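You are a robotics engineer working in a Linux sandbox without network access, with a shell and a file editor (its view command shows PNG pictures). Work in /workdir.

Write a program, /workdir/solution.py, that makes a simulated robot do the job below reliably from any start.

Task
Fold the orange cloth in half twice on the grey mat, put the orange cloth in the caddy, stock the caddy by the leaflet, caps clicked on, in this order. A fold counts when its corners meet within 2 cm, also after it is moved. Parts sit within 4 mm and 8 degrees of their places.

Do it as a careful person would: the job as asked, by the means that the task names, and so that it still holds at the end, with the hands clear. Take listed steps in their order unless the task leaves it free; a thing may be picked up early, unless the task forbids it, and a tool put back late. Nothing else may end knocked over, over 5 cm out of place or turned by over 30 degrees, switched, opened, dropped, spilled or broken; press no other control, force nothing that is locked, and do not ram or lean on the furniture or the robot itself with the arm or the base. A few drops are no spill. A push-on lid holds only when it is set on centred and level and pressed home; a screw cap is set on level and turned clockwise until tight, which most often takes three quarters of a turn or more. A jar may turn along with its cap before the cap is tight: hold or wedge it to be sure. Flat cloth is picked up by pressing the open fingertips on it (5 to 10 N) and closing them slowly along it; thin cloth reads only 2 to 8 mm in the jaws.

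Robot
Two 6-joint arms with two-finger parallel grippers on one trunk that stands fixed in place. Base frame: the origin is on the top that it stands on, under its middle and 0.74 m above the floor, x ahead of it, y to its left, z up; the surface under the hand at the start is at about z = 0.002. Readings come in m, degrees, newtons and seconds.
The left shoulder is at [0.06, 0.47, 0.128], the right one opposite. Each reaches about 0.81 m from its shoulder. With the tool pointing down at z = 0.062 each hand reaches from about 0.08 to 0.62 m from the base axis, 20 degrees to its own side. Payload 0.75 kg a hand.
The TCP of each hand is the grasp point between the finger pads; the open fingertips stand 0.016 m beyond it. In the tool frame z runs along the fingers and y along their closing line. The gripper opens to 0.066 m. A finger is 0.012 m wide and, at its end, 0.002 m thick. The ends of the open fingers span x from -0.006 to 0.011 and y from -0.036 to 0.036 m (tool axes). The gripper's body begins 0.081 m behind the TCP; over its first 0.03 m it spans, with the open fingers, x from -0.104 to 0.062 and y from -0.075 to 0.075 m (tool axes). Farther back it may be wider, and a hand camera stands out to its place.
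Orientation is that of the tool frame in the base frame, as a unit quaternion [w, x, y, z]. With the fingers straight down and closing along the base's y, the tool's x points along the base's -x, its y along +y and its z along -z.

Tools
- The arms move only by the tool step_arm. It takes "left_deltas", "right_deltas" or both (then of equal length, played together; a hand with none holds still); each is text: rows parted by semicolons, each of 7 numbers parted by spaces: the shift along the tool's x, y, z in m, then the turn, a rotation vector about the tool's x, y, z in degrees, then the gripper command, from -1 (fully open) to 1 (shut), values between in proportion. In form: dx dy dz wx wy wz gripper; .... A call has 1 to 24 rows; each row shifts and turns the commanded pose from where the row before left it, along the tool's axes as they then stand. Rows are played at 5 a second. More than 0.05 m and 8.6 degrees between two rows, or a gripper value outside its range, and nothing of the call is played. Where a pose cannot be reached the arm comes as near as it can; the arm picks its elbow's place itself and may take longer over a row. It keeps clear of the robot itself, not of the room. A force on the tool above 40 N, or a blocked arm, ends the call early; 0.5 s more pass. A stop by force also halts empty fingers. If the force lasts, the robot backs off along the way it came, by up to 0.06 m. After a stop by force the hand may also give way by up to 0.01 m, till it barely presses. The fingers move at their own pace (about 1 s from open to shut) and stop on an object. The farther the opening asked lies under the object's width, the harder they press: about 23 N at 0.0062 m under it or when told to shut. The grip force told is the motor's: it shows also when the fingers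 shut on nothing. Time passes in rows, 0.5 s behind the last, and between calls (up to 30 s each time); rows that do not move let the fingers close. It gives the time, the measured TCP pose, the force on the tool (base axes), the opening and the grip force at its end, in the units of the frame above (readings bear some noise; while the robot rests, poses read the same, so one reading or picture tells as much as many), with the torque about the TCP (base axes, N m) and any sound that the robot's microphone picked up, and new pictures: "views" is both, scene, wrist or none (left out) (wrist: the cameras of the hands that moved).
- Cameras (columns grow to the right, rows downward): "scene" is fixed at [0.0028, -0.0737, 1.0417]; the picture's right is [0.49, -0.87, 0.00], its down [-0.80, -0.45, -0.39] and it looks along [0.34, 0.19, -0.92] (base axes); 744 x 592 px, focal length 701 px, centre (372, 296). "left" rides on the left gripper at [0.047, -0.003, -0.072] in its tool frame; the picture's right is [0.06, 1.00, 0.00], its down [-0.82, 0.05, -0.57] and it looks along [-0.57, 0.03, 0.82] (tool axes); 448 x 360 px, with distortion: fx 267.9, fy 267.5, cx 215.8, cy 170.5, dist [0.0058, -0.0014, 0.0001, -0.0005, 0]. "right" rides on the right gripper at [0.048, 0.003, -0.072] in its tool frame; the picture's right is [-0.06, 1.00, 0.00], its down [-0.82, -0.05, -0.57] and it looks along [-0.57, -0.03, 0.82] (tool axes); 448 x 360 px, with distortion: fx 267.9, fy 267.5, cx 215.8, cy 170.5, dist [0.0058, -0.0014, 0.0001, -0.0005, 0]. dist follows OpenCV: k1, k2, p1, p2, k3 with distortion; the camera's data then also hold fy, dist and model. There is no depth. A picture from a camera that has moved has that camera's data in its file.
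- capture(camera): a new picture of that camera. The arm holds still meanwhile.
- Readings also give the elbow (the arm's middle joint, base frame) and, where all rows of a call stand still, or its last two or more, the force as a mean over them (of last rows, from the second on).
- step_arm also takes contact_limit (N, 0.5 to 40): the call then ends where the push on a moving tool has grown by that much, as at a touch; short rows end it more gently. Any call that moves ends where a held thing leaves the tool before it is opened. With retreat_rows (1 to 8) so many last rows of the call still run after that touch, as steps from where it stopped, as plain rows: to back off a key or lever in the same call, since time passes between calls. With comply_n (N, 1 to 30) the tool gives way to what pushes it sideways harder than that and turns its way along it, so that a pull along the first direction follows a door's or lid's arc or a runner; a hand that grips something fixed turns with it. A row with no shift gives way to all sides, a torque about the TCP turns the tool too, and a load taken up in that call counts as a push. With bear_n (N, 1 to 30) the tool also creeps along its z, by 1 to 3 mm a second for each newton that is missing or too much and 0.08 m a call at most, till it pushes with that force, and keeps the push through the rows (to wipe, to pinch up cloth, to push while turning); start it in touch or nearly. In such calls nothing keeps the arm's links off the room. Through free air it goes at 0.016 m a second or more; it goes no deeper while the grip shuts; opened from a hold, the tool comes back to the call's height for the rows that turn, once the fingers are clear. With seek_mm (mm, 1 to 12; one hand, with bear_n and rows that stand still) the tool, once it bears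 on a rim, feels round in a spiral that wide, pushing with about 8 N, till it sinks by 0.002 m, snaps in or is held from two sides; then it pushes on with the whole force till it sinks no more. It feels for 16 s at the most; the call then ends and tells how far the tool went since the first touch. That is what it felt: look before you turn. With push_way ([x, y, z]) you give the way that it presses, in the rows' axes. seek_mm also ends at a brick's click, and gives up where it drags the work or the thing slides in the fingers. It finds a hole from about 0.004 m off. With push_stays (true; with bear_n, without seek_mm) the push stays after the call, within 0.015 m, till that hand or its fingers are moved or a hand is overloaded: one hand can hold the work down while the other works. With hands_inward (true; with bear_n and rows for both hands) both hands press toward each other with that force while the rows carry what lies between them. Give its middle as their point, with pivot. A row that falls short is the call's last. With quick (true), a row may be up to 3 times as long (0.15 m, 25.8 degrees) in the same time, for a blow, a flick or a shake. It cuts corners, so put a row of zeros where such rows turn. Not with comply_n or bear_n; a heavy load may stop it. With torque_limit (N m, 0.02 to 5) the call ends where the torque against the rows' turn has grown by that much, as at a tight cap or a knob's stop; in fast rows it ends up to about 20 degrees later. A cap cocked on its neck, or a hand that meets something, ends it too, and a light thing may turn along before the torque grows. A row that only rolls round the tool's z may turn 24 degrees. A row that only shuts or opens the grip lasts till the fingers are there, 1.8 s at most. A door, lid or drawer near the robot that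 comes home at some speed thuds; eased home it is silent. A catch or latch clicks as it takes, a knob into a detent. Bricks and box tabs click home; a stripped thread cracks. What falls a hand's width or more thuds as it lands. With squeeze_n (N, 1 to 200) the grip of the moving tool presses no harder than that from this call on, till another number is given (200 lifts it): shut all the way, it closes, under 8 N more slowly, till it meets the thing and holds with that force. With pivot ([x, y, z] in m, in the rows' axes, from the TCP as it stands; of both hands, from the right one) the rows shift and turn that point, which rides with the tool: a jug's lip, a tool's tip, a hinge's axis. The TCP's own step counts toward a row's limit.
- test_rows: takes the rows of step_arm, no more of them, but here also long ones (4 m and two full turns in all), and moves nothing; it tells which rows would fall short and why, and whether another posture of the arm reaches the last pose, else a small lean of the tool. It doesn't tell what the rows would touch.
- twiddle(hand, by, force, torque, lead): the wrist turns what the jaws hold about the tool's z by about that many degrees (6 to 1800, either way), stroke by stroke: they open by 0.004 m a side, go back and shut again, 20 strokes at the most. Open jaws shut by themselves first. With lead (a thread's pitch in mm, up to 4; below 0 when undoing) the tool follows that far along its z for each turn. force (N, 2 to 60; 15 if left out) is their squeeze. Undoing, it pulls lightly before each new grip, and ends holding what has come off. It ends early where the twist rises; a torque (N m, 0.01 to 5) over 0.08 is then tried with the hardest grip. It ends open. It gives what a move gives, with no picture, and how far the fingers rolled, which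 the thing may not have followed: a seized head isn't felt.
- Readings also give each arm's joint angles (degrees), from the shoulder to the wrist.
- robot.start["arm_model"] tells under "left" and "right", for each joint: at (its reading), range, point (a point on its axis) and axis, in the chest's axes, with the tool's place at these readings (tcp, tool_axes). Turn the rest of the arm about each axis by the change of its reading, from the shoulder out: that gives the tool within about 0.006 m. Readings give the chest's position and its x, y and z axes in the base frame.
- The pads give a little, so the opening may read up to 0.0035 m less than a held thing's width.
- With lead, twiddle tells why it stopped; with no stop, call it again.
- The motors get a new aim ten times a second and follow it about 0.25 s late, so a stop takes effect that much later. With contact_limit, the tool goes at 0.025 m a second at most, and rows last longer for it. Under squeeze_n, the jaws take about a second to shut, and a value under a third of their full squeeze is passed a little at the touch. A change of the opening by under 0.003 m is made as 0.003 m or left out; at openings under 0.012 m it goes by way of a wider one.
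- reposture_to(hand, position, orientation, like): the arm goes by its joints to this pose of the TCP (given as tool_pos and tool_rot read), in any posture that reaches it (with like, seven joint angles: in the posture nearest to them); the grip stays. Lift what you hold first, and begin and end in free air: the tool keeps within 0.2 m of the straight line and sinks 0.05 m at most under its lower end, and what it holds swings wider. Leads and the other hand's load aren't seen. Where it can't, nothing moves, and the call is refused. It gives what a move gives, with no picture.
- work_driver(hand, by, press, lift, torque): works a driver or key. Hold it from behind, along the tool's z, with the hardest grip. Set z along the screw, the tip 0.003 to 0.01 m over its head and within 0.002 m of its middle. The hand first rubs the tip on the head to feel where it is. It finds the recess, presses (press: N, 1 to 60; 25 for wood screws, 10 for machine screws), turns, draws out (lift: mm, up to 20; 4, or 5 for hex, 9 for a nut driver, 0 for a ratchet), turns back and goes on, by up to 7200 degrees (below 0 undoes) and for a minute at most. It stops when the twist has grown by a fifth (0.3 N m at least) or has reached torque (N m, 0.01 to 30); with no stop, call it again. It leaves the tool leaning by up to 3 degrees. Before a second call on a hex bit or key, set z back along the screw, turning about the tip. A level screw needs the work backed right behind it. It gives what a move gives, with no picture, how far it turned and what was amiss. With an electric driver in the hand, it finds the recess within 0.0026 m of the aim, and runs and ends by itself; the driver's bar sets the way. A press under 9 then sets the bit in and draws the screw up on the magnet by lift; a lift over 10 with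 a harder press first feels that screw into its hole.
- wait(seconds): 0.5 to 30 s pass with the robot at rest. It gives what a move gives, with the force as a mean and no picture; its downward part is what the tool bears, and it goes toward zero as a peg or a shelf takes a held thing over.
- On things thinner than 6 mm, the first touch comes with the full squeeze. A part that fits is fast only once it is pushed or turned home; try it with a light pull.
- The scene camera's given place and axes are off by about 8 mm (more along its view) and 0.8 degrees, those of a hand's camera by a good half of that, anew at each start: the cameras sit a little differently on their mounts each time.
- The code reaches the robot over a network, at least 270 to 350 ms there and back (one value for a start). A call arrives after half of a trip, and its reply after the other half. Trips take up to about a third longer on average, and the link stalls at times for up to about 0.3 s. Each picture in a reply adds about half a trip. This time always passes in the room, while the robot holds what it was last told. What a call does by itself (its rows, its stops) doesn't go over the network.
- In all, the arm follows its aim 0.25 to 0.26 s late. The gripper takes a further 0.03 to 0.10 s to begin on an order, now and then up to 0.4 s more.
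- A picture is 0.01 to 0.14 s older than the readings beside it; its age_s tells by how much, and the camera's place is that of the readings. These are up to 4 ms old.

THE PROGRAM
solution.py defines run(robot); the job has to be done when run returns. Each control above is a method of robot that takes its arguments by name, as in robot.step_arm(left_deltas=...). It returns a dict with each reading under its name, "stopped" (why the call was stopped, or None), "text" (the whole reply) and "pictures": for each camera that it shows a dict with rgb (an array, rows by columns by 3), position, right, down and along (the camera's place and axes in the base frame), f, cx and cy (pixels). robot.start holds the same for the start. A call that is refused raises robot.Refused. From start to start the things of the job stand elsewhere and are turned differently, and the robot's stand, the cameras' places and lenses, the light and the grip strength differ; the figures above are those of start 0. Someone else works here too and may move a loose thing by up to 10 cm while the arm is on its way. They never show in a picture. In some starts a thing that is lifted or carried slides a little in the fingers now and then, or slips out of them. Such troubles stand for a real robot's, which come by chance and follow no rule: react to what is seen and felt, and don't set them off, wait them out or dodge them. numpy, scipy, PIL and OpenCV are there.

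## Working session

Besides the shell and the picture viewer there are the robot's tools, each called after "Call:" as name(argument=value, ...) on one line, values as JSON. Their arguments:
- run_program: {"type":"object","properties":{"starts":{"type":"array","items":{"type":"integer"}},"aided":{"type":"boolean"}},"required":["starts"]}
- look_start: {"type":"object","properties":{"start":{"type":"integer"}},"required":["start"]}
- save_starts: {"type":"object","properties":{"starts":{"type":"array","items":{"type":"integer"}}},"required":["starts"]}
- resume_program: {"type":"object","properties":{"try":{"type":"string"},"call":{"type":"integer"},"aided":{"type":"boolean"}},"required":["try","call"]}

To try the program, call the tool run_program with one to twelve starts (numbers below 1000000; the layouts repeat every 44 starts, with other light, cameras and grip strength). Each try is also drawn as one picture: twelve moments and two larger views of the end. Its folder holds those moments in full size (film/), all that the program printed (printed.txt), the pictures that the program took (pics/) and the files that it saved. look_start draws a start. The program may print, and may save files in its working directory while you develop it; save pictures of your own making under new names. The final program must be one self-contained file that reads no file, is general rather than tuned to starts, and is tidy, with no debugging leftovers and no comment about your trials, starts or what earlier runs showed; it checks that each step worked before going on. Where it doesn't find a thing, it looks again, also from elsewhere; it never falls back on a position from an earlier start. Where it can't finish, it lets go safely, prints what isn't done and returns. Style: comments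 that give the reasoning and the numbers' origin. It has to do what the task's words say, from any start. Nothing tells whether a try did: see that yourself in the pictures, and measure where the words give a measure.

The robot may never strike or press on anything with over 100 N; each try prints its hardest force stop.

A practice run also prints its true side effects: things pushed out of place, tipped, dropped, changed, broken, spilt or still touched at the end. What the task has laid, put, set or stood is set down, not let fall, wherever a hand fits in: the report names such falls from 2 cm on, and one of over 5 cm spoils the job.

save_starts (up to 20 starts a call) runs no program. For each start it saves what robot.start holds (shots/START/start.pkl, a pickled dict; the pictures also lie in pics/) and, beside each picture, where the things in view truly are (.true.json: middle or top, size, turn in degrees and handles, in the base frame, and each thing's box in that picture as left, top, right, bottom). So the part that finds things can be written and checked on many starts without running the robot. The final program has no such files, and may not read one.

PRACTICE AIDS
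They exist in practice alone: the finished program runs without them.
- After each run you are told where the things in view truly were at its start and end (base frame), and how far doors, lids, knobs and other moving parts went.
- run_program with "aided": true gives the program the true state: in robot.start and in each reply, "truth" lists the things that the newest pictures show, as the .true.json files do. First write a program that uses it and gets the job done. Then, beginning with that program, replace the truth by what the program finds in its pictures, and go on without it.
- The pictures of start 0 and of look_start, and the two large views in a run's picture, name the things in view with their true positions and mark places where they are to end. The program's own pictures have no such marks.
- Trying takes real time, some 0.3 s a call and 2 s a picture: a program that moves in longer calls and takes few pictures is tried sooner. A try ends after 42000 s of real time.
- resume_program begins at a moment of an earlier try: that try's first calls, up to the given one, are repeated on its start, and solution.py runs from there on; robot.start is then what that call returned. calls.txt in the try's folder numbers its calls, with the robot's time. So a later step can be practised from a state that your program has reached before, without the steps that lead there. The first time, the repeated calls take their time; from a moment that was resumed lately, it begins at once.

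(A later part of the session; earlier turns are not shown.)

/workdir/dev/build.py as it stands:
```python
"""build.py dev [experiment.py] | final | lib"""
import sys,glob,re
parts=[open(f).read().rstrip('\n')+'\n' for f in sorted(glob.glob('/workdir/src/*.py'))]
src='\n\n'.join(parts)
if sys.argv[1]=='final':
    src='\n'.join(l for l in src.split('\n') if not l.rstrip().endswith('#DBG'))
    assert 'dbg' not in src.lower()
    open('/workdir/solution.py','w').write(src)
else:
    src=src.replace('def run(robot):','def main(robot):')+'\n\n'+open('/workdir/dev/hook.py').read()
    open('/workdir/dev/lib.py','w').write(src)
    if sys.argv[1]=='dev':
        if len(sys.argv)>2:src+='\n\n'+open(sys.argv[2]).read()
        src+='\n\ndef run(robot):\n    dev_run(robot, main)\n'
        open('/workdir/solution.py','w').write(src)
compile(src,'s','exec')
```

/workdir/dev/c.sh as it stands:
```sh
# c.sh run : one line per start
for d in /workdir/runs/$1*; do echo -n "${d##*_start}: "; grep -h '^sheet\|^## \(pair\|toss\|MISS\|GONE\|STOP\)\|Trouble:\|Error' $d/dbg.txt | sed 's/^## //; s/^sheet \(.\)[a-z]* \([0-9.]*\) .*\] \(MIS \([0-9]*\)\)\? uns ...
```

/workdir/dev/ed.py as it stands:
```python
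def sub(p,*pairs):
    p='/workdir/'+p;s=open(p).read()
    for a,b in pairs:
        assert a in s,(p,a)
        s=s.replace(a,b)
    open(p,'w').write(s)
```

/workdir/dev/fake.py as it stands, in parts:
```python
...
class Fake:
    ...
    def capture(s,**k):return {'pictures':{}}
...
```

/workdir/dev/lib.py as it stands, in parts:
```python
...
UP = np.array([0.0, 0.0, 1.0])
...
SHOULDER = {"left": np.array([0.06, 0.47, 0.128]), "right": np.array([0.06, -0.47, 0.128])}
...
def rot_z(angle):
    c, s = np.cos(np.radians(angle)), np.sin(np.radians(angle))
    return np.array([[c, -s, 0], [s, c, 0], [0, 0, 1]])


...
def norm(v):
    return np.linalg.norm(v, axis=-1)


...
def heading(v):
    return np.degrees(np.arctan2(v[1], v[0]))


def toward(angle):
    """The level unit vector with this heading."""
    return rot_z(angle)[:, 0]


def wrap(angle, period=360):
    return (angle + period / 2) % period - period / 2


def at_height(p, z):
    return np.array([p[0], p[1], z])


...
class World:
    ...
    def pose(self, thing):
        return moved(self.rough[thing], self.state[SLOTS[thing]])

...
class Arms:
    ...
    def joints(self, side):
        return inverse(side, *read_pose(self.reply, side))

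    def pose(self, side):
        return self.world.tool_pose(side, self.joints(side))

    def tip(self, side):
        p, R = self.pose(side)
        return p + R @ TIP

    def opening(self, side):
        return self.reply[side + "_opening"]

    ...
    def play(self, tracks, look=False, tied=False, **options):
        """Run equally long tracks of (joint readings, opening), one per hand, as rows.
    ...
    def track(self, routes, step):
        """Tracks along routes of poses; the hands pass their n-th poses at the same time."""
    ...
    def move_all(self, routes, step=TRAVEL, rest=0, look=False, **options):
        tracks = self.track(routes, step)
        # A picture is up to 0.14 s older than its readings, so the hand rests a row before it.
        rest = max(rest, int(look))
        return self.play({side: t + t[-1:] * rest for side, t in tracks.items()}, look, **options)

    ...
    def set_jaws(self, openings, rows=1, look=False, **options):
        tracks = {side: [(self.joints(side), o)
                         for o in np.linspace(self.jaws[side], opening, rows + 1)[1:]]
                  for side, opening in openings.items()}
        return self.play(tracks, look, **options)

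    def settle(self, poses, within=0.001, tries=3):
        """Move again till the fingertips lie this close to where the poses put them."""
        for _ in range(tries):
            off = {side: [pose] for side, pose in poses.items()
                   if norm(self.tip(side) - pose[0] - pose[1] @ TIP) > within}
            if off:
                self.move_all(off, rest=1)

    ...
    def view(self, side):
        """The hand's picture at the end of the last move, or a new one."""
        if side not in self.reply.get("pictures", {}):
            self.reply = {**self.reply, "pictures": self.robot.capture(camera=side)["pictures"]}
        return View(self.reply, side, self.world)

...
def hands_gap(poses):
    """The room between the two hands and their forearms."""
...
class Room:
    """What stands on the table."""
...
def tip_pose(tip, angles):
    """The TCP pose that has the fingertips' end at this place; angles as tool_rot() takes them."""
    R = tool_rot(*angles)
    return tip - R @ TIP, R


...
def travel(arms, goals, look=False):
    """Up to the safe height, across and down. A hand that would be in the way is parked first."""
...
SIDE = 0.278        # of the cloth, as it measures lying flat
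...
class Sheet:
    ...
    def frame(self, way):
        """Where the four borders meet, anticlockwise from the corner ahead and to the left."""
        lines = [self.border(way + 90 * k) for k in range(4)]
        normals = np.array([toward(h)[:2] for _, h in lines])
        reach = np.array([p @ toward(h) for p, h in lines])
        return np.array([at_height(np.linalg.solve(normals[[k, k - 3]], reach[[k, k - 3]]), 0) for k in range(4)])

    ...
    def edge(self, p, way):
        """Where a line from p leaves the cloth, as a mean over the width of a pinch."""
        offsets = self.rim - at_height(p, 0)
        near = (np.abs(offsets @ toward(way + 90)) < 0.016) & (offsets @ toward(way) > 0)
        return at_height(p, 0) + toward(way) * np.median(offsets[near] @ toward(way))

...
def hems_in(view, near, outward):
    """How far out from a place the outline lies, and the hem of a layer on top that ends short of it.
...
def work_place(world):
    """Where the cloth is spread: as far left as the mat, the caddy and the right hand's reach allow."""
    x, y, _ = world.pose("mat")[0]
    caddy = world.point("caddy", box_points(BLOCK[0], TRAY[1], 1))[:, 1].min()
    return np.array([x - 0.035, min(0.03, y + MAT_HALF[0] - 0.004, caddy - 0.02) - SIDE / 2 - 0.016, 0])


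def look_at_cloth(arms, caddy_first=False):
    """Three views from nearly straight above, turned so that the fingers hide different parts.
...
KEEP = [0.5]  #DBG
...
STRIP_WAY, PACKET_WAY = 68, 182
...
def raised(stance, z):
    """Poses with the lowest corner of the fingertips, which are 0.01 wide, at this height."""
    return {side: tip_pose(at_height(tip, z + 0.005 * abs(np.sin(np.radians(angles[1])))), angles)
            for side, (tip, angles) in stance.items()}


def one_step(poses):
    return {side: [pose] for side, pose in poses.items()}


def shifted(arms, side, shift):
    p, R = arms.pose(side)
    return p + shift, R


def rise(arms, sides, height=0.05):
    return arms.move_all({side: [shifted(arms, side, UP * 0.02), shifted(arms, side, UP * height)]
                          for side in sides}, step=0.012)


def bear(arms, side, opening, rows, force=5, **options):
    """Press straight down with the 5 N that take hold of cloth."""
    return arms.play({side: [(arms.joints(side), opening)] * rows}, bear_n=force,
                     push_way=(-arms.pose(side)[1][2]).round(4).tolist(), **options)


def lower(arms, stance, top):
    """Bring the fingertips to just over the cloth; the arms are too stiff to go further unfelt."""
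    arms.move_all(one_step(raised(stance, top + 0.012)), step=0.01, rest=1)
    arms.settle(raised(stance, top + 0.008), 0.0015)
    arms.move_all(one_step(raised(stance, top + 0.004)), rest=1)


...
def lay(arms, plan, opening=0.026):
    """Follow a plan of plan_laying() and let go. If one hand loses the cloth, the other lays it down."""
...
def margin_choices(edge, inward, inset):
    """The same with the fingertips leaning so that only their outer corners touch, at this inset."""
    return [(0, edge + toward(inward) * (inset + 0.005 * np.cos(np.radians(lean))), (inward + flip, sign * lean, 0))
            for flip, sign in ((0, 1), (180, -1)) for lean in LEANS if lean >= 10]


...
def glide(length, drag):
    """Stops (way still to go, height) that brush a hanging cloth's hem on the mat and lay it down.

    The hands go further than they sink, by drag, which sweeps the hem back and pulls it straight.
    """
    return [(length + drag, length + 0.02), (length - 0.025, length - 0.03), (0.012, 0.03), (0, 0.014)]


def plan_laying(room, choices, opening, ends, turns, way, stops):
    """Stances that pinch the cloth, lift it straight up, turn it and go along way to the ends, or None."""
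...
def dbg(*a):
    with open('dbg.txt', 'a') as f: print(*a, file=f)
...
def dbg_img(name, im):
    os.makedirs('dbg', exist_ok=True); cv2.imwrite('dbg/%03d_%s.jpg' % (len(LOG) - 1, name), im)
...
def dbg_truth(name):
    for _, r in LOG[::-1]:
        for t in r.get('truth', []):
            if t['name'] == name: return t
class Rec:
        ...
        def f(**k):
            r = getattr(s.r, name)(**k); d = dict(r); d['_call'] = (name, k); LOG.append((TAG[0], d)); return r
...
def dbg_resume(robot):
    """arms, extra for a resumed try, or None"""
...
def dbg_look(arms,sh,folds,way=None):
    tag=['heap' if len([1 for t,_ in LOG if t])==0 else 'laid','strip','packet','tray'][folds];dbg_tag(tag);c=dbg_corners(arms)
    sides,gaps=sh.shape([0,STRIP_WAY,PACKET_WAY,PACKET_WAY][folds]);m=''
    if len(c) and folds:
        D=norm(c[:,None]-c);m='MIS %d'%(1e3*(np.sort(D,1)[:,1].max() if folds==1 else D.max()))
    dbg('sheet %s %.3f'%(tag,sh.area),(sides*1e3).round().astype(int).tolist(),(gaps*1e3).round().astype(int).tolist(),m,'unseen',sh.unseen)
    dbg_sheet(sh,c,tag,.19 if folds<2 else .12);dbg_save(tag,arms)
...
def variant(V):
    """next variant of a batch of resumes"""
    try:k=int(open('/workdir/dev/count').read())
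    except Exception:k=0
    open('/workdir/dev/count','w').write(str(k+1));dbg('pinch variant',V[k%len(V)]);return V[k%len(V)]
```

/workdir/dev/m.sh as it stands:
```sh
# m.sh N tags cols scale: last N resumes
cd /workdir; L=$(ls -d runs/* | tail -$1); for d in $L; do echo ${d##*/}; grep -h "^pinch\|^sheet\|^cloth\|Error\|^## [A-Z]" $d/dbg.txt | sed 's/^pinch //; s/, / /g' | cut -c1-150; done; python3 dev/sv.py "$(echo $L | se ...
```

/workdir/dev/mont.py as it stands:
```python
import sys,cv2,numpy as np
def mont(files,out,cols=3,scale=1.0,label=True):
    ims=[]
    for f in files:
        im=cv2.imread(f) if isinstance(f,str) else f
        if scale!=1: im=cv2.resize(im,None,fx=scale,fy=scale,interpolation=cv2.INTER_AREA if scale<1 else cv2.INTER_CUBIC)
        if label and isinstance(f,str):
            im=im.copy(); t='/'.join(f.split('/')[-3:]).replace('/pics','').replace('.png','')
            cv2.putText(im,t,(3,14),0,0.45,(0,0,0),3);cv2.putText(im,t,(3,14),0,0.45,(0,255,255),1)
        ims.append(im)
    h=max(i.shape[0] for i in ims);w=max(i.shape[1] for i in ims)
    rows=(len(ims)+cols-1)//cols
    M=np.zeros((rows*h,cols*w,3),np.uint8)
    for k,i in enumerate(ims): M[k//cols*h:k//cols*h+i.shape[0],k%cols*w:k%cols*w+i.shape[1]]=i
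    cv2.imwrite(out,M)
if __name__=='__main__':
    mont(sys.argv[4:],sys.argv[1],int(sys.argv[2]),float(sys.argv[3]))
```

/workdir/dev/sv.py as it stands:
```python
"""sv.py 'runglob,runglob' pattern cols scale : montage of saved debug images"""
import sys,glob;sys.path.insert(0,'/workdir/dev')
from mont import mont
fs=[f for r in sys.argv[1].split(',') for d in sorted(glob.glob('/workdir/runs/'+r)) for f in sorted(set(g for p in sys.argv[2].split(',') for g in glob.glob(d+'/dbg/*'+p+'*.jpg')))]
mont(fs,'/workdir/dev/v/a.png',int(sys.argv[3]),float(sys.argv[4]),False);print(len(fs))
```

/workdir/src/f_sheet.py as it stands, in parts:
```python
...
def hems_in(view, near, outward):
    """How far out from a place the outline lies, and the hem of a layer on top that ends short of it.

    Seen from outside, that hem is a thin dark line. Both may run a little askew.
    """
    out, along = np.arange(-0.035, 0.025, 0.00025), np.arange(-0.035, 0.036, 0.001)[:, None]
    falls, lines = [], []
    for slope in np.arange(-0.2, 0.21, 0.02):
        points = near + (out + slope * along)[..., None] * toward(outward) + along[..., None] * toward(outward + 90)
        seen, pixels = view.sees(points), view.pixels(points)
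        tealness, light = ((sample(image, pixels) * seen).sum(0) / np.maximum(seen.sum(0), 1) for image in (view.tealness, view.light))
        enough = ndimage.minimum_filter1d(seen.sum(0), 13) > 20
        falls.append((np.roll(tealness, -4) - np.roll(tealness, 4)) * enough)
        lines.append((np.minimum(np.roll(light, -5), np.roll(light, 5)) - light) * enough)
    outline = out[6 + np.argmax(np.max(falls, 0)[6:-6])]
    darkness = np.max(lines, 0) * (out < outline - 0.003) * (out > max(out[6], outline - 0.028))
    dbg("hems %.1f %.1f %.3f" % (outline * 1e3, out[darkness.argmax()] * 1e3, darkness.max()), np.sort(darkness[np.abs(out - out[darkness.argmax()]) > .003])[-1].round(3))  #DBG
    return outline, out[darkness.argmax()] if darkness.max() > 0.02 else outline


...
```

```bash
cd /workdir; cat > dev/x26.py <<'E'
def snap(arms,name,side='right'):
    im=cv2.resize(np.ascontiguousarray(arms.view(side).rgb[0:300,70:370,::-1]),(600,600),interpolation=cv2.INTER_CUBIC);cv2.putText(im,name,(3,40),0,1.4,(0,255,255),3);dbg_img('S_t',im)
def rel(arms,tag,u,o=[]):
    arms.robot.capture(camera='scene');c=np.array(dbg_truth('orange cloth')['own_corners']);v=np.cross(UP,u)
    if not o:
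        k=np.argsort(c[:,2]+10*(c@v>c.mean(0)@v));k=[k[3],k[2],k[0],k[1]];o+=[c[k[1:3]].mean(0),k]
    o,k=o;c=c[k]
    dbg('pinch',tag,(np.c_[(c-o)@u,(c-o)@v,c[:,2]]*1e3).round().astype(int).tolist(),[(np.r_[(arms.tip(s)-o)@u,(arms.tip(s)-o)@v,arms.tip(s)[2]]*1e3).round().astype(int).tolist() for s in SHOULDER],arms.opening('left'),arms.opening('right'))
def drag(arms,side,way,far,pre):
    t0=arms.tip(side);op=arms.jaws[side]
    for k in range(5):
        left=far-(arms.tip(side)-t0)@way
        if left<.002:break
        tr=arms.track({side:[shifted(arms,side,way*(left+.004))]},.005)[side]
        arms.play({side:[(arms.joints(side),op)]*pre*(k==0)+tr+tr[-1:]},bear_n=2,push_way=(-arms.pose(side)[1][2]).round(4).tolist());dbg('drag',((arms.tip(side)-t0)*1e3).round(1))
def main(robot):
    globals().update(variant(VARS))
    arms,e=dbg_resume(robot);room=Room(arms.world);KEEP[0]=1;op=.032
    sh=look_at_cloth(arms);q=sh.frame(STRIP_WAY);o,c=(q[1]+q[2])/2,(q[0]+q[3])/2;out=heading(o-c);u=toward(out)
    eo=at_height(sh.edge(o-u*.05,out),.005);ec=at_height(sh.edge(c+u*.05,out+180),.005);rel(arms,'start',u)
    ra=(out+180,LEAN,0)
    for k in range(4):
        arms.jaws['right']=op;travel(arms,raised({'right':(eo-u*.01,ra)},.045),look=True)
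        a,b=hems_in(arms.view('right'),at_height(eo,.004),out);dbg('pinch hems',a,b)
        if a-b>=MARGIN-.002:break
        D={'right':(ec+u*.035,(out+180,10,0))};arms.jaws['right']=.066
        travel(arms,raised(D,.055));lower(arms,D,.007);drag(arms,'right',-u,MARGIN-(a-b)+(.008 if a-b<.003 else .002),4);rise(arms,['right'],.05);rel(arms,'back',u)
    snap(arms,'back');eo=eo+u*a
    ch={'left':margin_choices(ec+u*(PULL-.008),out,INS),'right':[(0,eo+u*(PULL-IN2-.005),(out+180,l,0)) for l in (LEAN2,)]}
    line=ch['left'][0][1]-ch['right'][0][1];turn=wrap(PACKET_WAY+90-heading(line),180);mid=work_place(room.world)+[-.1,.06,0]
    ends={s:mid+g*rot_z(turn)@line/2 for s,g in zip(SHOULDER,(1,-1))}
    plan=plan_laying(room,ch,op,ends,dict.fromkeys(SHOULDER,turn),PACKET_WAY,glide(SIDE/2,.07));st=plan[0]
    (lt,la),(rt,ra2)=st['left'],st['right'];R={'right':(eo-u*(IN1+.005*np.cos(np.radians(LEAN))),ra)}
    lower(arms,R,.003);bear(arms,'right',op,5,squeeze_n=200);snap(arms,'down');bear(arms,'right',0,1,squeeze_n=20);rel(arms,'shut',u)
    arms.move_all(one_step(raised(R,.012)),tied=True);arms.move_all(one_step(raised({'right':(R['right'][0]+u*PULL,ra)},.025)),step=.006,rest=1,tied=True);snap(arms,'pulled');rel(arms,'pulled',u)
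    arms.jaws['left']=.04;travel(arms,raised({'left':(lt,la)},.05),look=True);snap(arms,'L hover','left');dbg('pinch gap',hands_gap({s:arms.pose(s) for s in SHOULDER}))
    lower(arms,{'left':(lt,la)},.005);bear(arms,'left',.04,5,squeeze_n=200);bear(arms,'left',0,1,squeeze_n=20)
    arms.move_all(one_step(raised({'left':(lt,la)},LZ)),step=.008,tied=True);rel(arms,'L shut',u)
    if REGRIP:
        arms.set_jaws({'right':OPR},rows=2);arms.move_all(one_step(raised({'right':(rt,ra2)},RZ)),step=.006,rest=1);arms.settle(raised({'right':(rt,ra2)},RZ),.0015);snap(arms,'regrip')
        arms.set_jaws({'right':0},squeeze_n=20);rel(arms,'regrip',u)
    arms.move_all(one_step(raised(st,.05)),step=.008,tied=True)
    arms.move_all({s:[tip_pose(*p)] for s,p in plan[1].items()},step=.015,rest=2,tied=True);rel(arms,'hung',u);snap(arms,'hung')
    lay(arms,plan);rel(arms,'laid',toward(PACKET_WAY+90))
    sh=look_at_cloth(arms);dbg_look(arms,sh,2)
PULL=.025;MARGIN=.012;LEAN=30;LEAN2=20;IN1=.004;IN2=.015;INS=.007;REGRIP=1;OPR=.04;RZ=.018;LZ=.02
VARS=[{},dict(REGRIP=0,IN2=.004,LEAN2=30)]
E
python dev/build.py dev dev/x26.py; rm -f dev/count
```

```text
(no output)
```

Call:
resume_program(try="031_start4", call=95, aided=true)

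```text
start 4: the program ran to its end; ended at 420 s after 54 calls; force stops 0; side effects: none; picture: runs/058_start4/film.png
truly, at the start (base frame, m): orange cloth middle [0.421, -0.167, 0.018], its own corners [[0.313, -0.2, 0.003], [0.39, -0.211, 0.003], [0.505, -0.234, 0.003], [0.436, -0.023, 0.004]], 40% lying open; grey mat top [0.375, -0.145, 0.002], turned -90.0 degrees; caddy top [0.446, 0.2, 0.004], turned -90.0 degrees; white spray bottle middle [0.431, 0.341, 0.048], turned -5.0 degrees; red air blower middle [0.281, 0.462, 0.059], turned -89.0 degrees; yellow swab tube middle [0.182, 0.332, 0.039], turned 141.0 degrees; green putty pot middle [0.23, 0.213, 0.022], turned 122.0 degrees; blue bottle cap middle [0.486, 0.443, 0.015], turned 138.0 degrees; black tube cap middle [0.367, 0.422, 0.009], turned -102.0 degrees; green pot lid middle [0.192, 0.132, 0.008], turned 8.0 degrees; teal cleaning caddy middle [0.415, 0.2, 0.017], turned -90.0 degrees; leaflet middle [0.644, 0.285, 0.133], turned -90.0 degrees
truly, at the end (base frame, m): orange cloth middle [0.288, -0.063, 0.008], its own corners [[0.369, -0.102, 0.007], [0.368, -0.124, 0.007], [0.361, -0.131, 0.004], [0.334, -0.131, 0.003]], 27% lying open; grey mat top [0.375, -0.145, 0.002], turned -90.0 degrees; caddy top [0.446, 0.2, 0.004], turned -90.0 degrees; white spray bottle middle [0.431, 0.341, 0.048], turned -5.0 degrees; red air blower middle [0.281, 0.462, 0.059], turned -89.0 degrees; yellow swab tube middle [0.182, 0.332, 0.039], turned 141.0 degrees; green putty pot middle [0.23, 0.213, 0.022], turned 122.0 degrees; blue bottle cap middle [0.486, 0.443, 0.015], turned 138.0 degrees; black tube cap middle [0.367, 0.422, 0.009], turned -102.0 degrees; green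 pot lid middle [0.192, 0.132, 0.008], turned 8.0 degrees; teal cleaning caddy middle [0.415, 0.2, 0.017], turned -90.0 degrees; leaflet middle [0.644, 0.285, 0.133], turned -90.0 degrees; yellow data lead middle [0.33, -0.453, 0.002]; red data lead middle [0.233, -0.453, 0.002]; blue data lead middle [0.427, -0.453, 0.002]
```

Call:
resume_program(try="031_start4", call=95, aided=true)

```text
start 4: the program ran to its end; ended at 409 s after 46 calls; force stops 0; side effects: none; picture: runs/059_start4/film.png
truly, at the start (base frame, m): orange cloth middle [0.421, -0.167, 0.018], its own corners [[0.313, -0.2, 0.003], [0.39, -0.211, 0.003], [0.505, -0.234, 0.003], [0.436, -0.023, 0.004]], 40% lying open; grey mat top [0.375, -0.145, 0.002], turned -90.0 degrees; caddy top [0.446, 0.2, 0.004], turned -90.0 degrees; white spray bottle middle [0.431, 0.341, 0.048], turned -5.0 degrees; red air blower middle [0.281, 0.462, 0.059], turned -89.0 degrees; yellow swab tube middle [0.182, 0.332, 0.039], turned 141.0 degrees; green putty pot middle [0.23, 0.213, 0.022], turned 122.0 degrees; blue bottle cap middle [0.486, 0.443, 0.015], turned 138.0 degrees; black tube cap middle [0.367, 0.422, 0.009], turned -102.0 degrees; green pot lid middle [0.192, 0.132, 0.008], turned 8.0 degrees; teal cleaning caddy middle [0.415, 0.2, 0.017], turned -90.0 degrees; leaflet middle [0.644, 0.285, 0.133], turned -90.0 degrees
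truly, at the end (base frame, m): orange cloth middle [0.296, -0.052, 0.007], its own corners [[0.369, -0.093, 0.011], [0.37, -0.114, 0.009], [0.367, -0.124, 0.003], [0.365, -0.105, 0.003]], 28% lying open; grey mat top [0.375, -0.145, 0.002], turned -90.0 degrees; caddy top [0.446, 0.2, 0.004], turned -90.0 degrees; white spray bottle middle [0.431, 0.341, 0.048], turned -5.0 degrees; red air blower middle [0.281, 0.462, 0.059], turned -89.0 degrees; yellow swab tube middle [0.182, 0.332, 0.039], turned 141.0 degrees; green putty pot middle [0.23, 0.213, 0.022], turned 122.0 degrees; blue bottle cap middle [0.486, 0.443, 0.015], turned 138.0 degrees; black tube cap middle [0.367, 0.422, 0.009], turned -102.0 degrees; green pot lid middle [0.192, 0.132, 0.008], turned 8.0 degrees; teal cleaning caddy middle [0.415, 0.2, 0.017], turned -90.0 degrees; leaflet middle [0.644, 0.285, 0.133], turned -90.0 degrees; yellow data lead middle [0.33, -0.453, 0.002]; red data lead middle [0.233, -0.453, 0.002]; blue data lead middle [0.427, -0.453, 0.002]
```

```bash
cd /workdir; bash dev/m.sh 2 S_ 7 0.4
```

```text
058_start4
variant {}
start [[5 144 5] [-2 139 4] [2 -139 3] [10 -135 4]] [[-448 -210 257] [-22 -13 230]] 0.066 0.066
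hems -0.0014999999999999736 -0.0014999999999999736
back [[-14 142 5] [-2 139 6] [2 -139 3] [-9 -128 5]] [[-449 -209 258] [-128 14 48]] 0.066 0.0656
hems -0.007249999999999979 -0.025749999999999995
shut [[-6 133 5] [7 125 6] [9 -127 3] [-3 -119 5]] [[-449 -209 258] [-13 11 7]] 0.066 0.002
pulled [[3 136 5] [17 128 6] [27 -122 3] [16 -112 5]] [[-449 -209 257] [16 15 23]] 0.066 0.002
gap 0.0694767819504822
L shut [[-8 125 5] [13 126 6] [25 -120 3] [11 -106 5]] [[-112 10 18] [18 15 25]] 0.0031 0.002
regrip [[-6 124 6] [13 126 5] [27 -117 3] [18 -98 5]] [[-111 10 22] [3 15 19]] 0.0031 0.0024
hung [[10 20 32] [24 15 29] [34 3 28] [27 -4 52]] [[-111 10 148] [4 12 157]] 0.0031 0.0024
laid [[-30 57 7] [-8 55 7] [-1 48 4] [-2 21 3]] [[-132 -58 58] [-13 -59 63]] 0.0262 0.0262
cloth [[382 -100 7] [381 -122 7] [374 -129 4] [347 -129 3]] 0.27 0.029 sides [46 22 10 27] diag [30 35]
sheet packet 0.292 [160 153 137 158] [15 7 6 6] MIS 45 unseen 0
059_start4
variant {'REGRIP': 0 'IN2': 0.004 'LEAN2': 30}
start [[5 144 5] [-2 139 4] [2 -139 3] [10 -135 4]] [[-448 -210 257] [-22 -13 230]] 0.066 0.066
hems -0.0017499999999999738 -0.0017499999999999738
back [[-11 142 5] [-2 139 6] [2 -139 3] [-9 -129 5]] [[-449 -209 258] [-129 16 49]] 0.066 0.0656
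hems -0.0069999999999999785 -0.022499999999999992
shut [[-4 134 5] [6 128 6] [11 -125 3] [-1 -121 5]] [[-449 -209 258] [-10 13 7]] 0.066 0.002
pulled [[8 131 5] [17 127 6] [25 -124 3] [13 -117 5]] [[-449 -209 258] [15 13 25]] 0.066 0.002
gap 0.05633603513165841
L shut [[-1 122 6] [15 123 6] [19 -121 3] [4 -112 5]] [[-112 11 13] [16 13 26]] 0.0037 0.002
hung [[2 13 24] [19 17 25] [29 4 22] [8 -6 24]] [[-110 11 146] [14 14 154]] 0.0037 0.002
laid [[-39 57 11] [-18 57 9] [-8 54 3] [-27 52 3]] [[-140 -57 48] [-10 -56 57]] 0.0258 0.0262
cloth [[382 -91 11] [383 -112 9] [380 -122 3] [378 -103 3]] 0.28 0.029 sides [15 21 12 19] diag [32 12]
sheet packet 0.287 [146 151 141 155] [4 7 4 1] MIS 32 unseen 0
13
```

View /workdir/dev/v/a.png

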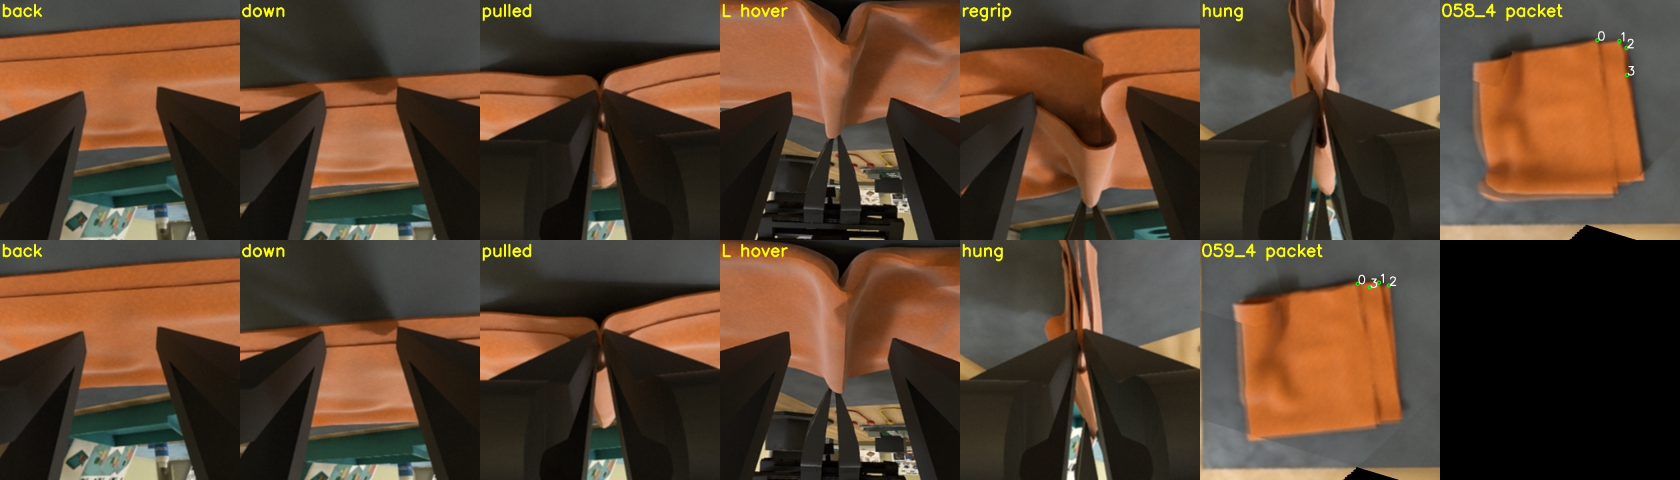

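```bash
cd /workdir; python - <<'E'
import sys;sys.path.insert(0,'dev')
from ed import sub
sub('dev/x26.py',("MARGIN-(a-b)+(.008 if a-b<.003 else .002),4)","(MARGIN+.005 if k==0 else .006) if a-b<.002 else MARGIN-(a-b)+.001,4)"),
("    lower(arms,{'left':(lt,la)},.005);bear(arms,'left',.04,5,squeeze_n=200);bear(arms,'left',0,1,squeeze_n=20)\n","""    if LPRESS:lower(arms,{'left':(lt,la)},.005);bear(arms,'left',OPL,5,squeeze_n=200);bear(arms,'left',0,1,squeeze_n=20)
    else:lower(arms,{'left':(lt,la)},.006);arms.set_jaws({'left':0},squeeze_n=20)
"""),("arms.jaws['left']=.04;","arms.jaws['left']=OPL;"),
("VARS=[{},dict(REGRIP=0,IN2=.004,LEAN2=30)]","REGRIP=0;IN2=.003;IN1=.003;MARGIN=.008;LPRESS=1;OPL=.04\nVARS=[dict(LEAN=15,LEAN2=15),dict(LEAN=35,LEAN2=35,LPRESS=0,INS=.004)]"),("PULL-.008","PULL-.012"))
sub('src/f_sheet.py',("out < outline - 0.003","out < outline - 0.0025"))
E
python dev/build.py dev dev/x26.py; rm -f dev/count
```

```text
(no output)
```

Call:
resume_program(try="031_start4", call=95, aided=true)

```text
start 4: the program ran to its end; ended at 411 s after 45 calls; force stops 0; side effects: none; picture: runs/060_start4/film.png
truly, at the start (base frame, m): orange cloth middle [0.421, -0.167, 0.018], its own corners [[0.313, -0.2, 0.003], [0.39, -0.211, 0.003], [0.505, -0.234, 0.003], [0.436, -0.023, 0.004]], 40% lying open; grey mat top [0.375, -0.145, 0.002], turned -90.0 degrees; caddy top [0.446, 0.2, 0.004], turned -90.0 degrees; white spray bottle middle [0.431, 0.341, 0.048], turned -5.0 degrees; red air blower middle [0.281, 0.462, 0.059], turned -89.0 degrees; yellow swab tube middle [0.182, 0.332, 0.039], turned 141.0 degrees; green putty pot middle [0.23, 0.213, 0.022], turned 122.0 degrees; blue bottle cap middle [0.486,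 0.443, 0.015], turned 138.0 degrees; black tube cap middle [0.367, 0.422, 0.009], turned -102.0 degrees; green pot lid middle [0.192, 0.132, 0.008], turned 8.0 degrees; teal cleaning caddy middle [0.415, 0.2, 0.017], turned -90.0 degrees; leaflet middle [0.644, 0.285, 0.133], turned -90.0 degrees
truly, at the end (base frame, m): orange cloth middle [0.299, -0.068, 0.006], its own corners [[0.373, -0.126, 0.008], [0.372, -0.129, 0.007], [0.37, -0.131, 0.003], [0.356, -0.134, 0.003]], 26% lying open; grey mat top [0.375, -0.145, 0.002], turned -90.0 degrees; caddy top [0.446, 0.2, 0.004], turned -90.0 degrees; white spray bottle middle [0.431, 0.341, 0.048], turned -5.0 degrees; red air blower middle [0.281, 0.462, 0.059], turned -89.0 degrees; yellow swab tube middle [0.182, 0.332, 0.039], turned 141.0 degrees; green putty pot middle [0.23, 0.213, 0.022], turned 122.0 degrees; blue bottle cap middle [0.486, 0.443, 0.015], turned 138.0 degrees; black tube cap middle [0.367, 0.422, 0.009], turned -102.0 degrees; green pot lid middle [0.192, 0.132, 0.008], turned 8.0 degrees; teal cleaning caddy middle [0.415, 0.2, 0.017], turned -90.0 degrees; leaflet middle [0.644, 0.285, 0.133], turned -90.0 degrees; yellow data lead middle [0.33, -0.453, 0.002]; red data lead middle [0.233, -0.453, 0.002]; blue data lead middle [0.427, -0.453, 0.002]
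```

Call:
resume_program(try="031_start4", call=95, aided=true)

```text
start 4: the program ran to its end; ended at 343 s after 12 calls; force stops 0; side effects: none; picture: runs/061_start4/film.png
truly, at the start (base frame, m): orange cloth middle [0.421, -0.167, 0.018], its own corners [[0.313, -0.2, 0.003], [0.39, -0.211, 0.003], [0.505, -0.234, 0.003], [0.436, -0.023, 0.004]], 40% lying open; grey mat top [0.375, -0.145, 0.002], turned -90.0 degrees; caddy top [0.446, 0.2, 0.004], turned -90.0 degrees; white spray bottle middle [0.431, 0.341, 0.048], turned -5.0 degrees; red air blower middle [0.281, 0.462, 0.059], turned -89.0 degrees; yellow swab tube middle [0.182, 0.332, 0.039], turned 141.0 degrees; green putty pot middle [0.23, 0.213, 0.022], turned 122.0 degrees; blue bottle cap middle [0.486, 0.443, 0.015], turned 138.0 degrees; black tube cap middle [0.367, 0.422, 0.009], turned -102.0 degrees; green pot lid middle [0.192, 0.132, 0.008], turned 8.0 degrees; teal cleaning caddy middle [0.415, 0.2, 0.017], turned -90.0 degrees; leaflet middle [0.644, 0.285, 0.133], turned -90.0 degrees
truly, at the end (base frame, m): orange cloth middle [0.343, -0.074, 0.005], its own corners [[0.446, -0.184, 0.005], [0.442, -0.187, 0.005], [0.185, -0.081, 0.003], [0.197, -0.081, 0.005]], 51% lying open; grey mat top [0.375, -0.145, 0.002], turned -90.0 degrees; caddy top [0.446, 0.2, 0.004], turned -90.0 degrees; white spray bottle middle [0.431, 0.341, 0.048], turned -5.0 degrees; red air blower middle [0.281, 0.462, 0.059], turned -89.0 degrees; yellow swab tube middle [0.182, 0.332, 0.039], turned 141.0 degrees; green putty pot middle [0.23, 0.213, 0.022], turned 122.0 degrees; blue bottle cap middle [0.486, 0.443, 0.015], turned 138.0 degrees; black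 tube cap middle [0.367, 0.422, 0.009], turned -102.0 degrees; green pot lid middle [0.192, 0.132, 0.008], turned 8.0 degrees; yellow data lead middle [0.33, -0.453, 0.002]; teal cleaning caddy middle [0.415, 0.2, 0.017], turned -90.0 degrees; red data lead middle [0.233, -0.453, 0.002]; blue data lead middle [0.427, -0.453, 0.002]; leaflet middle [0.644, 0.285, 0.133], turned -90.0 degrees; yellow data plug middle [0.306, -0.545, 0.004], turned 90.0 degrees
TypeError: 'NoneType' object is not subscriptable
```

```bash
cd /workdir; bash dev/m.sh 2 S_ 6 0.4
```

```text
060_start4
variant {'LEAN': 15 'LEAN2': 15}
start [[5 144 5] [-2 139 4] [2 -139 3] [10 -135 4]] [[-448 -210 257] [-22 -13 230]] 0.066 0.066
hems -0.0017499999999999738 -0.0017499999999999738
back [[-6 141 5] [-2 139 5] [2 -139 3] [-2 -129 5]] [[-449 -209 258] [-121 14 50]] 0.066 0.0656
hems -0.007749999999999979 -0.017999999999999988
shut [[6 130 5] [7 128 5] [12 -126 3] [6 -120 5]] [[-449 -209 258] [-12 13 6]] 0.066 0.0024
pulled [[19 128 5] [21 127 5] [29 -124 3] [24 -117 5]] [[-449 -209 258] [14 13 25]] 0.066 0.0024
gap 0.025279887264835623
L shut [[20 128 5] [22 126 5] [29 -123 3] [24 -117 5]] [[-115 12 18] [15 13 26]] 0.0017 0.0024
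hung [[23 13 27] [23 12 26] [32 -1 23] [25 -6 32]] [[-116 10 149] [14 13 154]] 0.0017 0.0024
laid [[-6 60 8] [-3 59 7] [-1 57 3] [1 42 3]] [[-140 -66 51] [-7 -55 58]] 0.0255 0.0262
cloth [[386 -124 8] [385 -127 7] [383 -129 3] [369 -132 3]] 0.26 0.02 sides [19  3  5 14] diag [ 8 17]
sheet packet 0.268 [147 144 142 141] [8 3 5 0] MIS 19 unseen 0
061_start4
variant {'LEAN': 35 'LEAN2': 35 'LPRESS': 0 'INS': 0.004}
start [[5 144 5] [-2 139 4] [2 -139 3] [10 -135 4]] [[-448 -210 257] [-22 -13 230]] 0.066 0.066
hems -0.0014999999999999736 -0.0014999999999999736
back [[-6 141 5] [-2 139 5] [2 -139 3] [-3 -128 5]] [[-449 -209 258] [-121 14 50]] 0.066 0.0656
hems -0.007249999999999979 -0.01874999999999999
TypeError: 'NoneType' object is not subscriptable
7
```

View /workdir/dev/v/a.png

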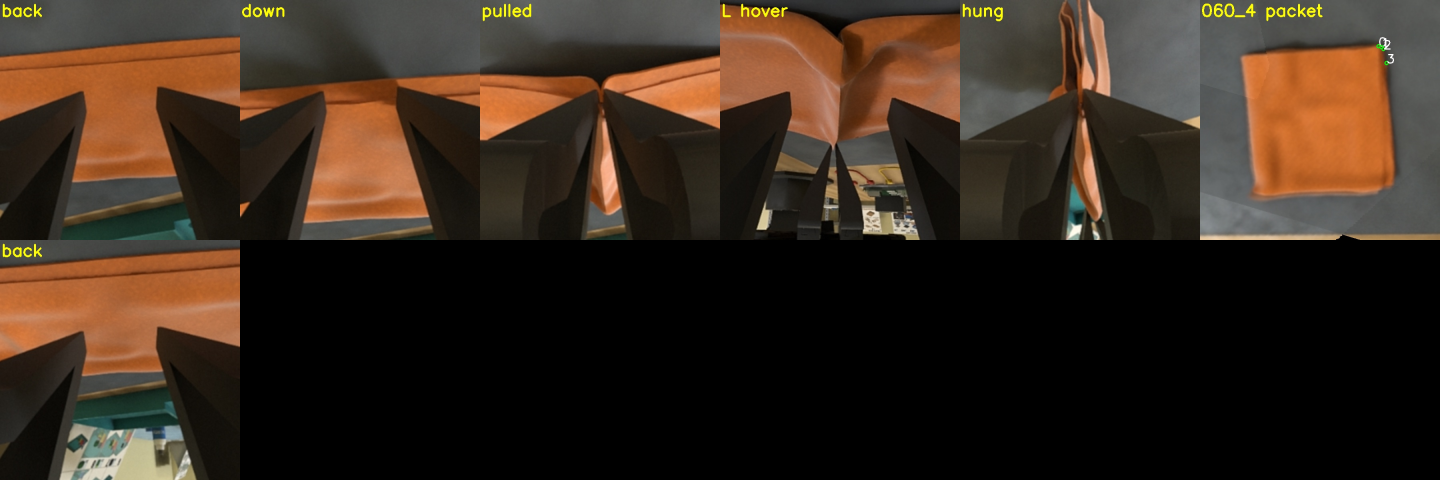

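```bash
cd /workdir; cat > dev/g4.py <<'E'
"""offsets of the top layer in the strips of a run"""
import sys,glob,re,ast,numpy as np
for d in sorted(g for a in sys.argv[1:] for g in glob.glob('/workdir/runs/%s_start*'%a)):
    L=open(d+'/dbg.txt').read().split('\n')
    for i,l in enumerate(L):
        if l.startswith('sheet strip'):
            c=[x for x in L[i-3:i] if x.startswith('cloth')]
            if not c:continue
            c=np.array(ast.literal_eval(c[-1][6:c[-1].index(']]')+2]),float);h=np.radians(68+180);u=np.array([np.cos(h),np.sin(h),0]);v=np.cross([0,0,1],u)
            k=np.argsort(c[:,2]+1e4*(c@v>c.mean(0)@v));T1,L1,L2,T2=c[[k[3],k[2],k[0],k[1]]]
            v=(T1+L1-T2-L2);v[2]=0;v/=np.linalg.norm(v);u=np.cross(v,[0,0,1]);f=lambda x:'(%3.0f %3.0f)'%(x@u,x@v)
            print(d[-11:],L[i+1].split()[2],f(T1-L1),f(T2-L2),'z',T1[2],L1[2],L2[2],T2[2],'len %.0f %.0f'%((T1-T2)@v,(L1-L2)@v),l[12:60])
E
python dev/g4.py 031; python dev/sv.py '031_start*' S_strip 6 0.42
```

```text
/031_start1 109 (  1  -2) (  6   0) z 18.0 3.0 3.0 7.0 len 275 278 0.526 [145, 284, 140, 280] [0, 5, 6, 2] MIS 15 u
/031_start1 282 (  7   1) (-20  18) z 10.0 7.0 3.0 7.0 len 259 275 0.526 [141, 285, 144, 278] [1, 4, 4, 1] MIS 26 u
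031_start13 127 (-11  14) ( -5 -16) z 3.0 3.0 3.0 12.0 len 286 256 0.533 [140, 297, 146, 280] [3, 15, 13, 3] MIS 19
031_start13 249 ( 15 -12) ( 11  -6) z 11.0 3.0 10.0 13.0 len 269 275 0.535 [144, 287, 148, 279] [1, 3, 14, 5] MIS 20 
031_start14 110 (-18   8) (  2  -2) z 4.0 3.0 3.0 11.0 len 278 269 0.531 [140, 286, 146, 282] [3, 6, 9, 1] MIS 19 u
031_start14 264 (  7   2) (-15   7) z 10.0 4.0 3.0 7.0 len 271 276 0.533 [140, 288, 147, 281] [0, 3, 7, 2] MIS 16 u
/031_start2 135 (-10   3) (  7   1) z 6.0 3.0 8.0 9.0 len 277 274 0.527 [141, 283, 145, 282] [1, 3, 6, 1] MIS 11 u
/031_start2 310 (-19 -11) ( -5  -1) z 15.0 14.0 4.0 4.0 len 260 270 0.525 [140, 284, 143, 282] [2, 3, 6, 2] MIS 22 u
/031_start4 95 (  7   5) (  8   4) z 5.0 4.0 3.0 4.0 len 279 278 0.534 [143, 286, 145, 281] [0, 6, 3, 1] MIS 9 un
/031_start4 224 (-11  -4) (  7   5) z 11.0 7.0 6.0 7.0 len 270 279 0.530 [145, 286, 142, 282] [1, 8, 1, 1] MIS 12 u
/031_start6 145 (  6   4) (  8   7) z 5.0 3.0 3.0 12.0 len 274 277 0.527 [143, 287, 142, 283] [2, 8, 5, 1] MIS 14 u
11
```

View /workdir/dev/v/a.png

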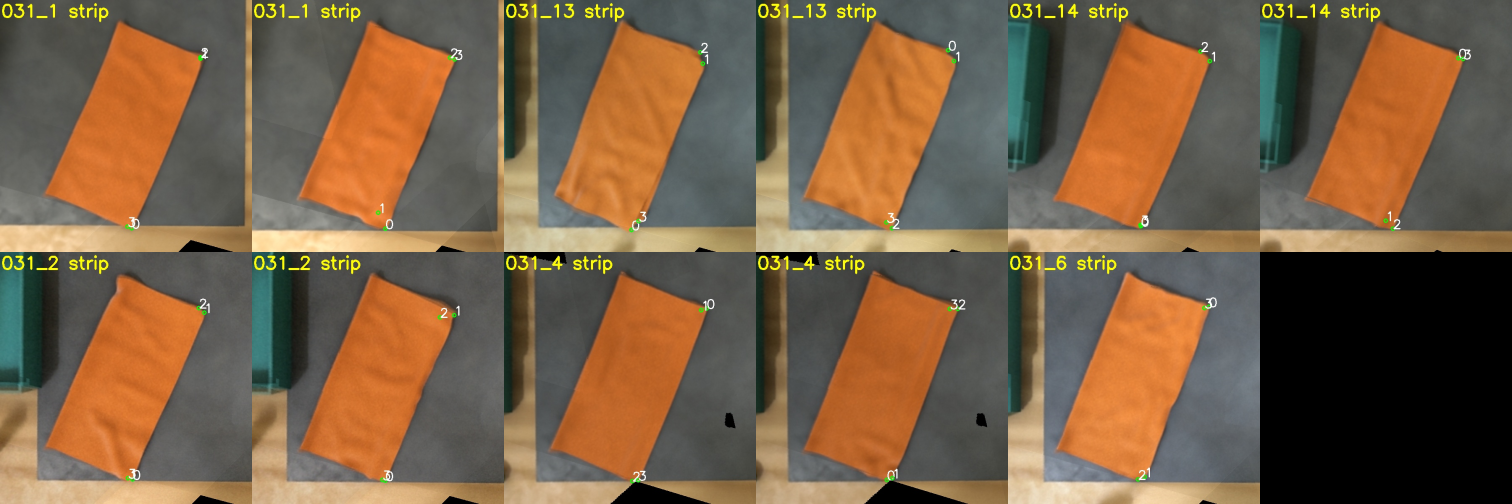

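```bash
cd /workdir; for d in runs/031_start*; do echo ${d##*/}; grep -E "^(cloth|sheet)" $d/dbg.txt | grep -B3 "^sheet strip" | grep -v "^--" | sed 's/, / /g; s/diag.*//; s/unseen.*//' | cut -c1-130 | grep -v "^sheet strip"; done
```

```text
031_start1
cloth [[251 16 3] [258 -260 12] [530 -260 9] [528 15 6]] 1.0 0.012 sides [277 276 272 275] 
sheet laid 1.020 [280 279 276 282] [1 1 0 0]  
cloth [[183 -88 7] [438 -192 18] [440 -192 3] [185 -82 3]] 0.51 0.018 sides [  7 276  15 278] 
cloth [[132 3 2] [404 3 3] [420 -259 3] [145 -271 2]] 0.98 0.012 sides [274 272 263 275] 
sheet laid 0.999 [276 276 276 280] [8 1 0 4]  
cloth [[189 -90 3] [213 -79 7] [447 -187 7] [445 -194 10]] 0.5 0.018 sides [276  27 257   8] 
031_start13
cloth [[228 11 3] [226 -263 3] [495 -272 10] [498 -5 11]] 0.98 0.011 sides [271 274 269 267] 
sheet laid 1.014 [282 279 274 280] [6 3 2 0]  
cloth [[183 -78 12] [433 -186 3] [450 -181 3] [196 -89 3]] 0.51 0.02 sides [ 19 273  17 271] 
cloth [[490 -249 14] [221 -233 11] [225 38 6] [499 21 3]] 0.98 0.014 sides [270 269 271 275] 
sheet laid 1.011 [278 281 277 277] [4 1 6 3]  
cloth [[457 -177 3] [441 -187 11] [189 -93 13] [198 -85 10]] 0.5 0.021 sides [276  20 269  12] 
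031_start14
cloth [[188 -53 3] [193 -325 3] [468 -319 3] [458 -55 10]] 0.99 0.01 sides [270 272 275 263] 
sheet laid 1.010 [277 283 279 274] [3 6 5 1]  
cloth [[191 -148 11] [441 -251 3] [455 -237 4] [193 -147 3]] 0.5 0.023 sides [  8 270  20 277] 
cloth [[419 -330 3] [426 -59 3] [154 -44 1] [146 -319 6]] 0.99 0.01 sides [273 271 272 275] 
sheet laid 1.005 [274 277 276 282] [7 1 1 3]  
cloth [[446 -247 4] [200 -137 7] [188 -148 3] [445 -254 10]] 0.51 0.014 sides [  9 269  17 277] 
031_start2
cloth [[229 35 3] [202 -241 3] [476 -269 5] [502 6 4]] 1.0 0.008 sides [275 277 275 277] 
sheet laid 1.022 [279 278 280 283] [4 1 1 2]  
cloth [[183 -81 9] [434 -189 3] [441 -181 6] [185 -74 8]] 0.5 0.017 sides [  7 273  11 278] 
cloth [[258 0 3] [253 -274 10] [521 -264 3] [534 -6 4]] 0.99 0.013 sides [276 274 268 258] 
sheet laid 1.015 [279 279 279 279] [1 1 2 7]  
cloth [[183 -86 4] [432 -190 14] [429 -168 15] [184 -81 4]] 0.5 0.02 sides [  5 270  22 261] 
031_start4
cloth [[179 -279 1] [453 -257 3] [434 21 5] [157 -5 1]] 1.0 0.007 sides [275 275 279 278] 
sheet laid 1.011 [278 275 276 283] [2 3 1 3]  
cloth [[458 -193 5] [456 -185 4] [198 -81 3] [199 -90 4]] 0.51 0.018 sides [279   8 278   9] 
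cloth [[446 7 3] [170 21 1] [159 -255 1] [435 -266 3]] 1.0 0.01 sides [273 276 276 276] 
sheet laid 1.011 [280 280 276 277] [2 6 1 2]  
cloth [[200 -85 6] [202 -93 7] [458 -192 7] [458 -180 11]] 0.5 0.016 sides [275   8 274  13] 
031_start6
cloth [[214 -257 4] [225 17 8] [498 10 4] [486 -266 6]] 1.0 0.009 sides [272 274 273 276] 
sheet laid 1.018 [280 278 277 283] [5 2 0 3]  
cloth [[446 -189 5] [190 -92 12] [186 -82 3] [444 -182 3]] 0.5 0.018 sides [  8 274  14 277] 
```

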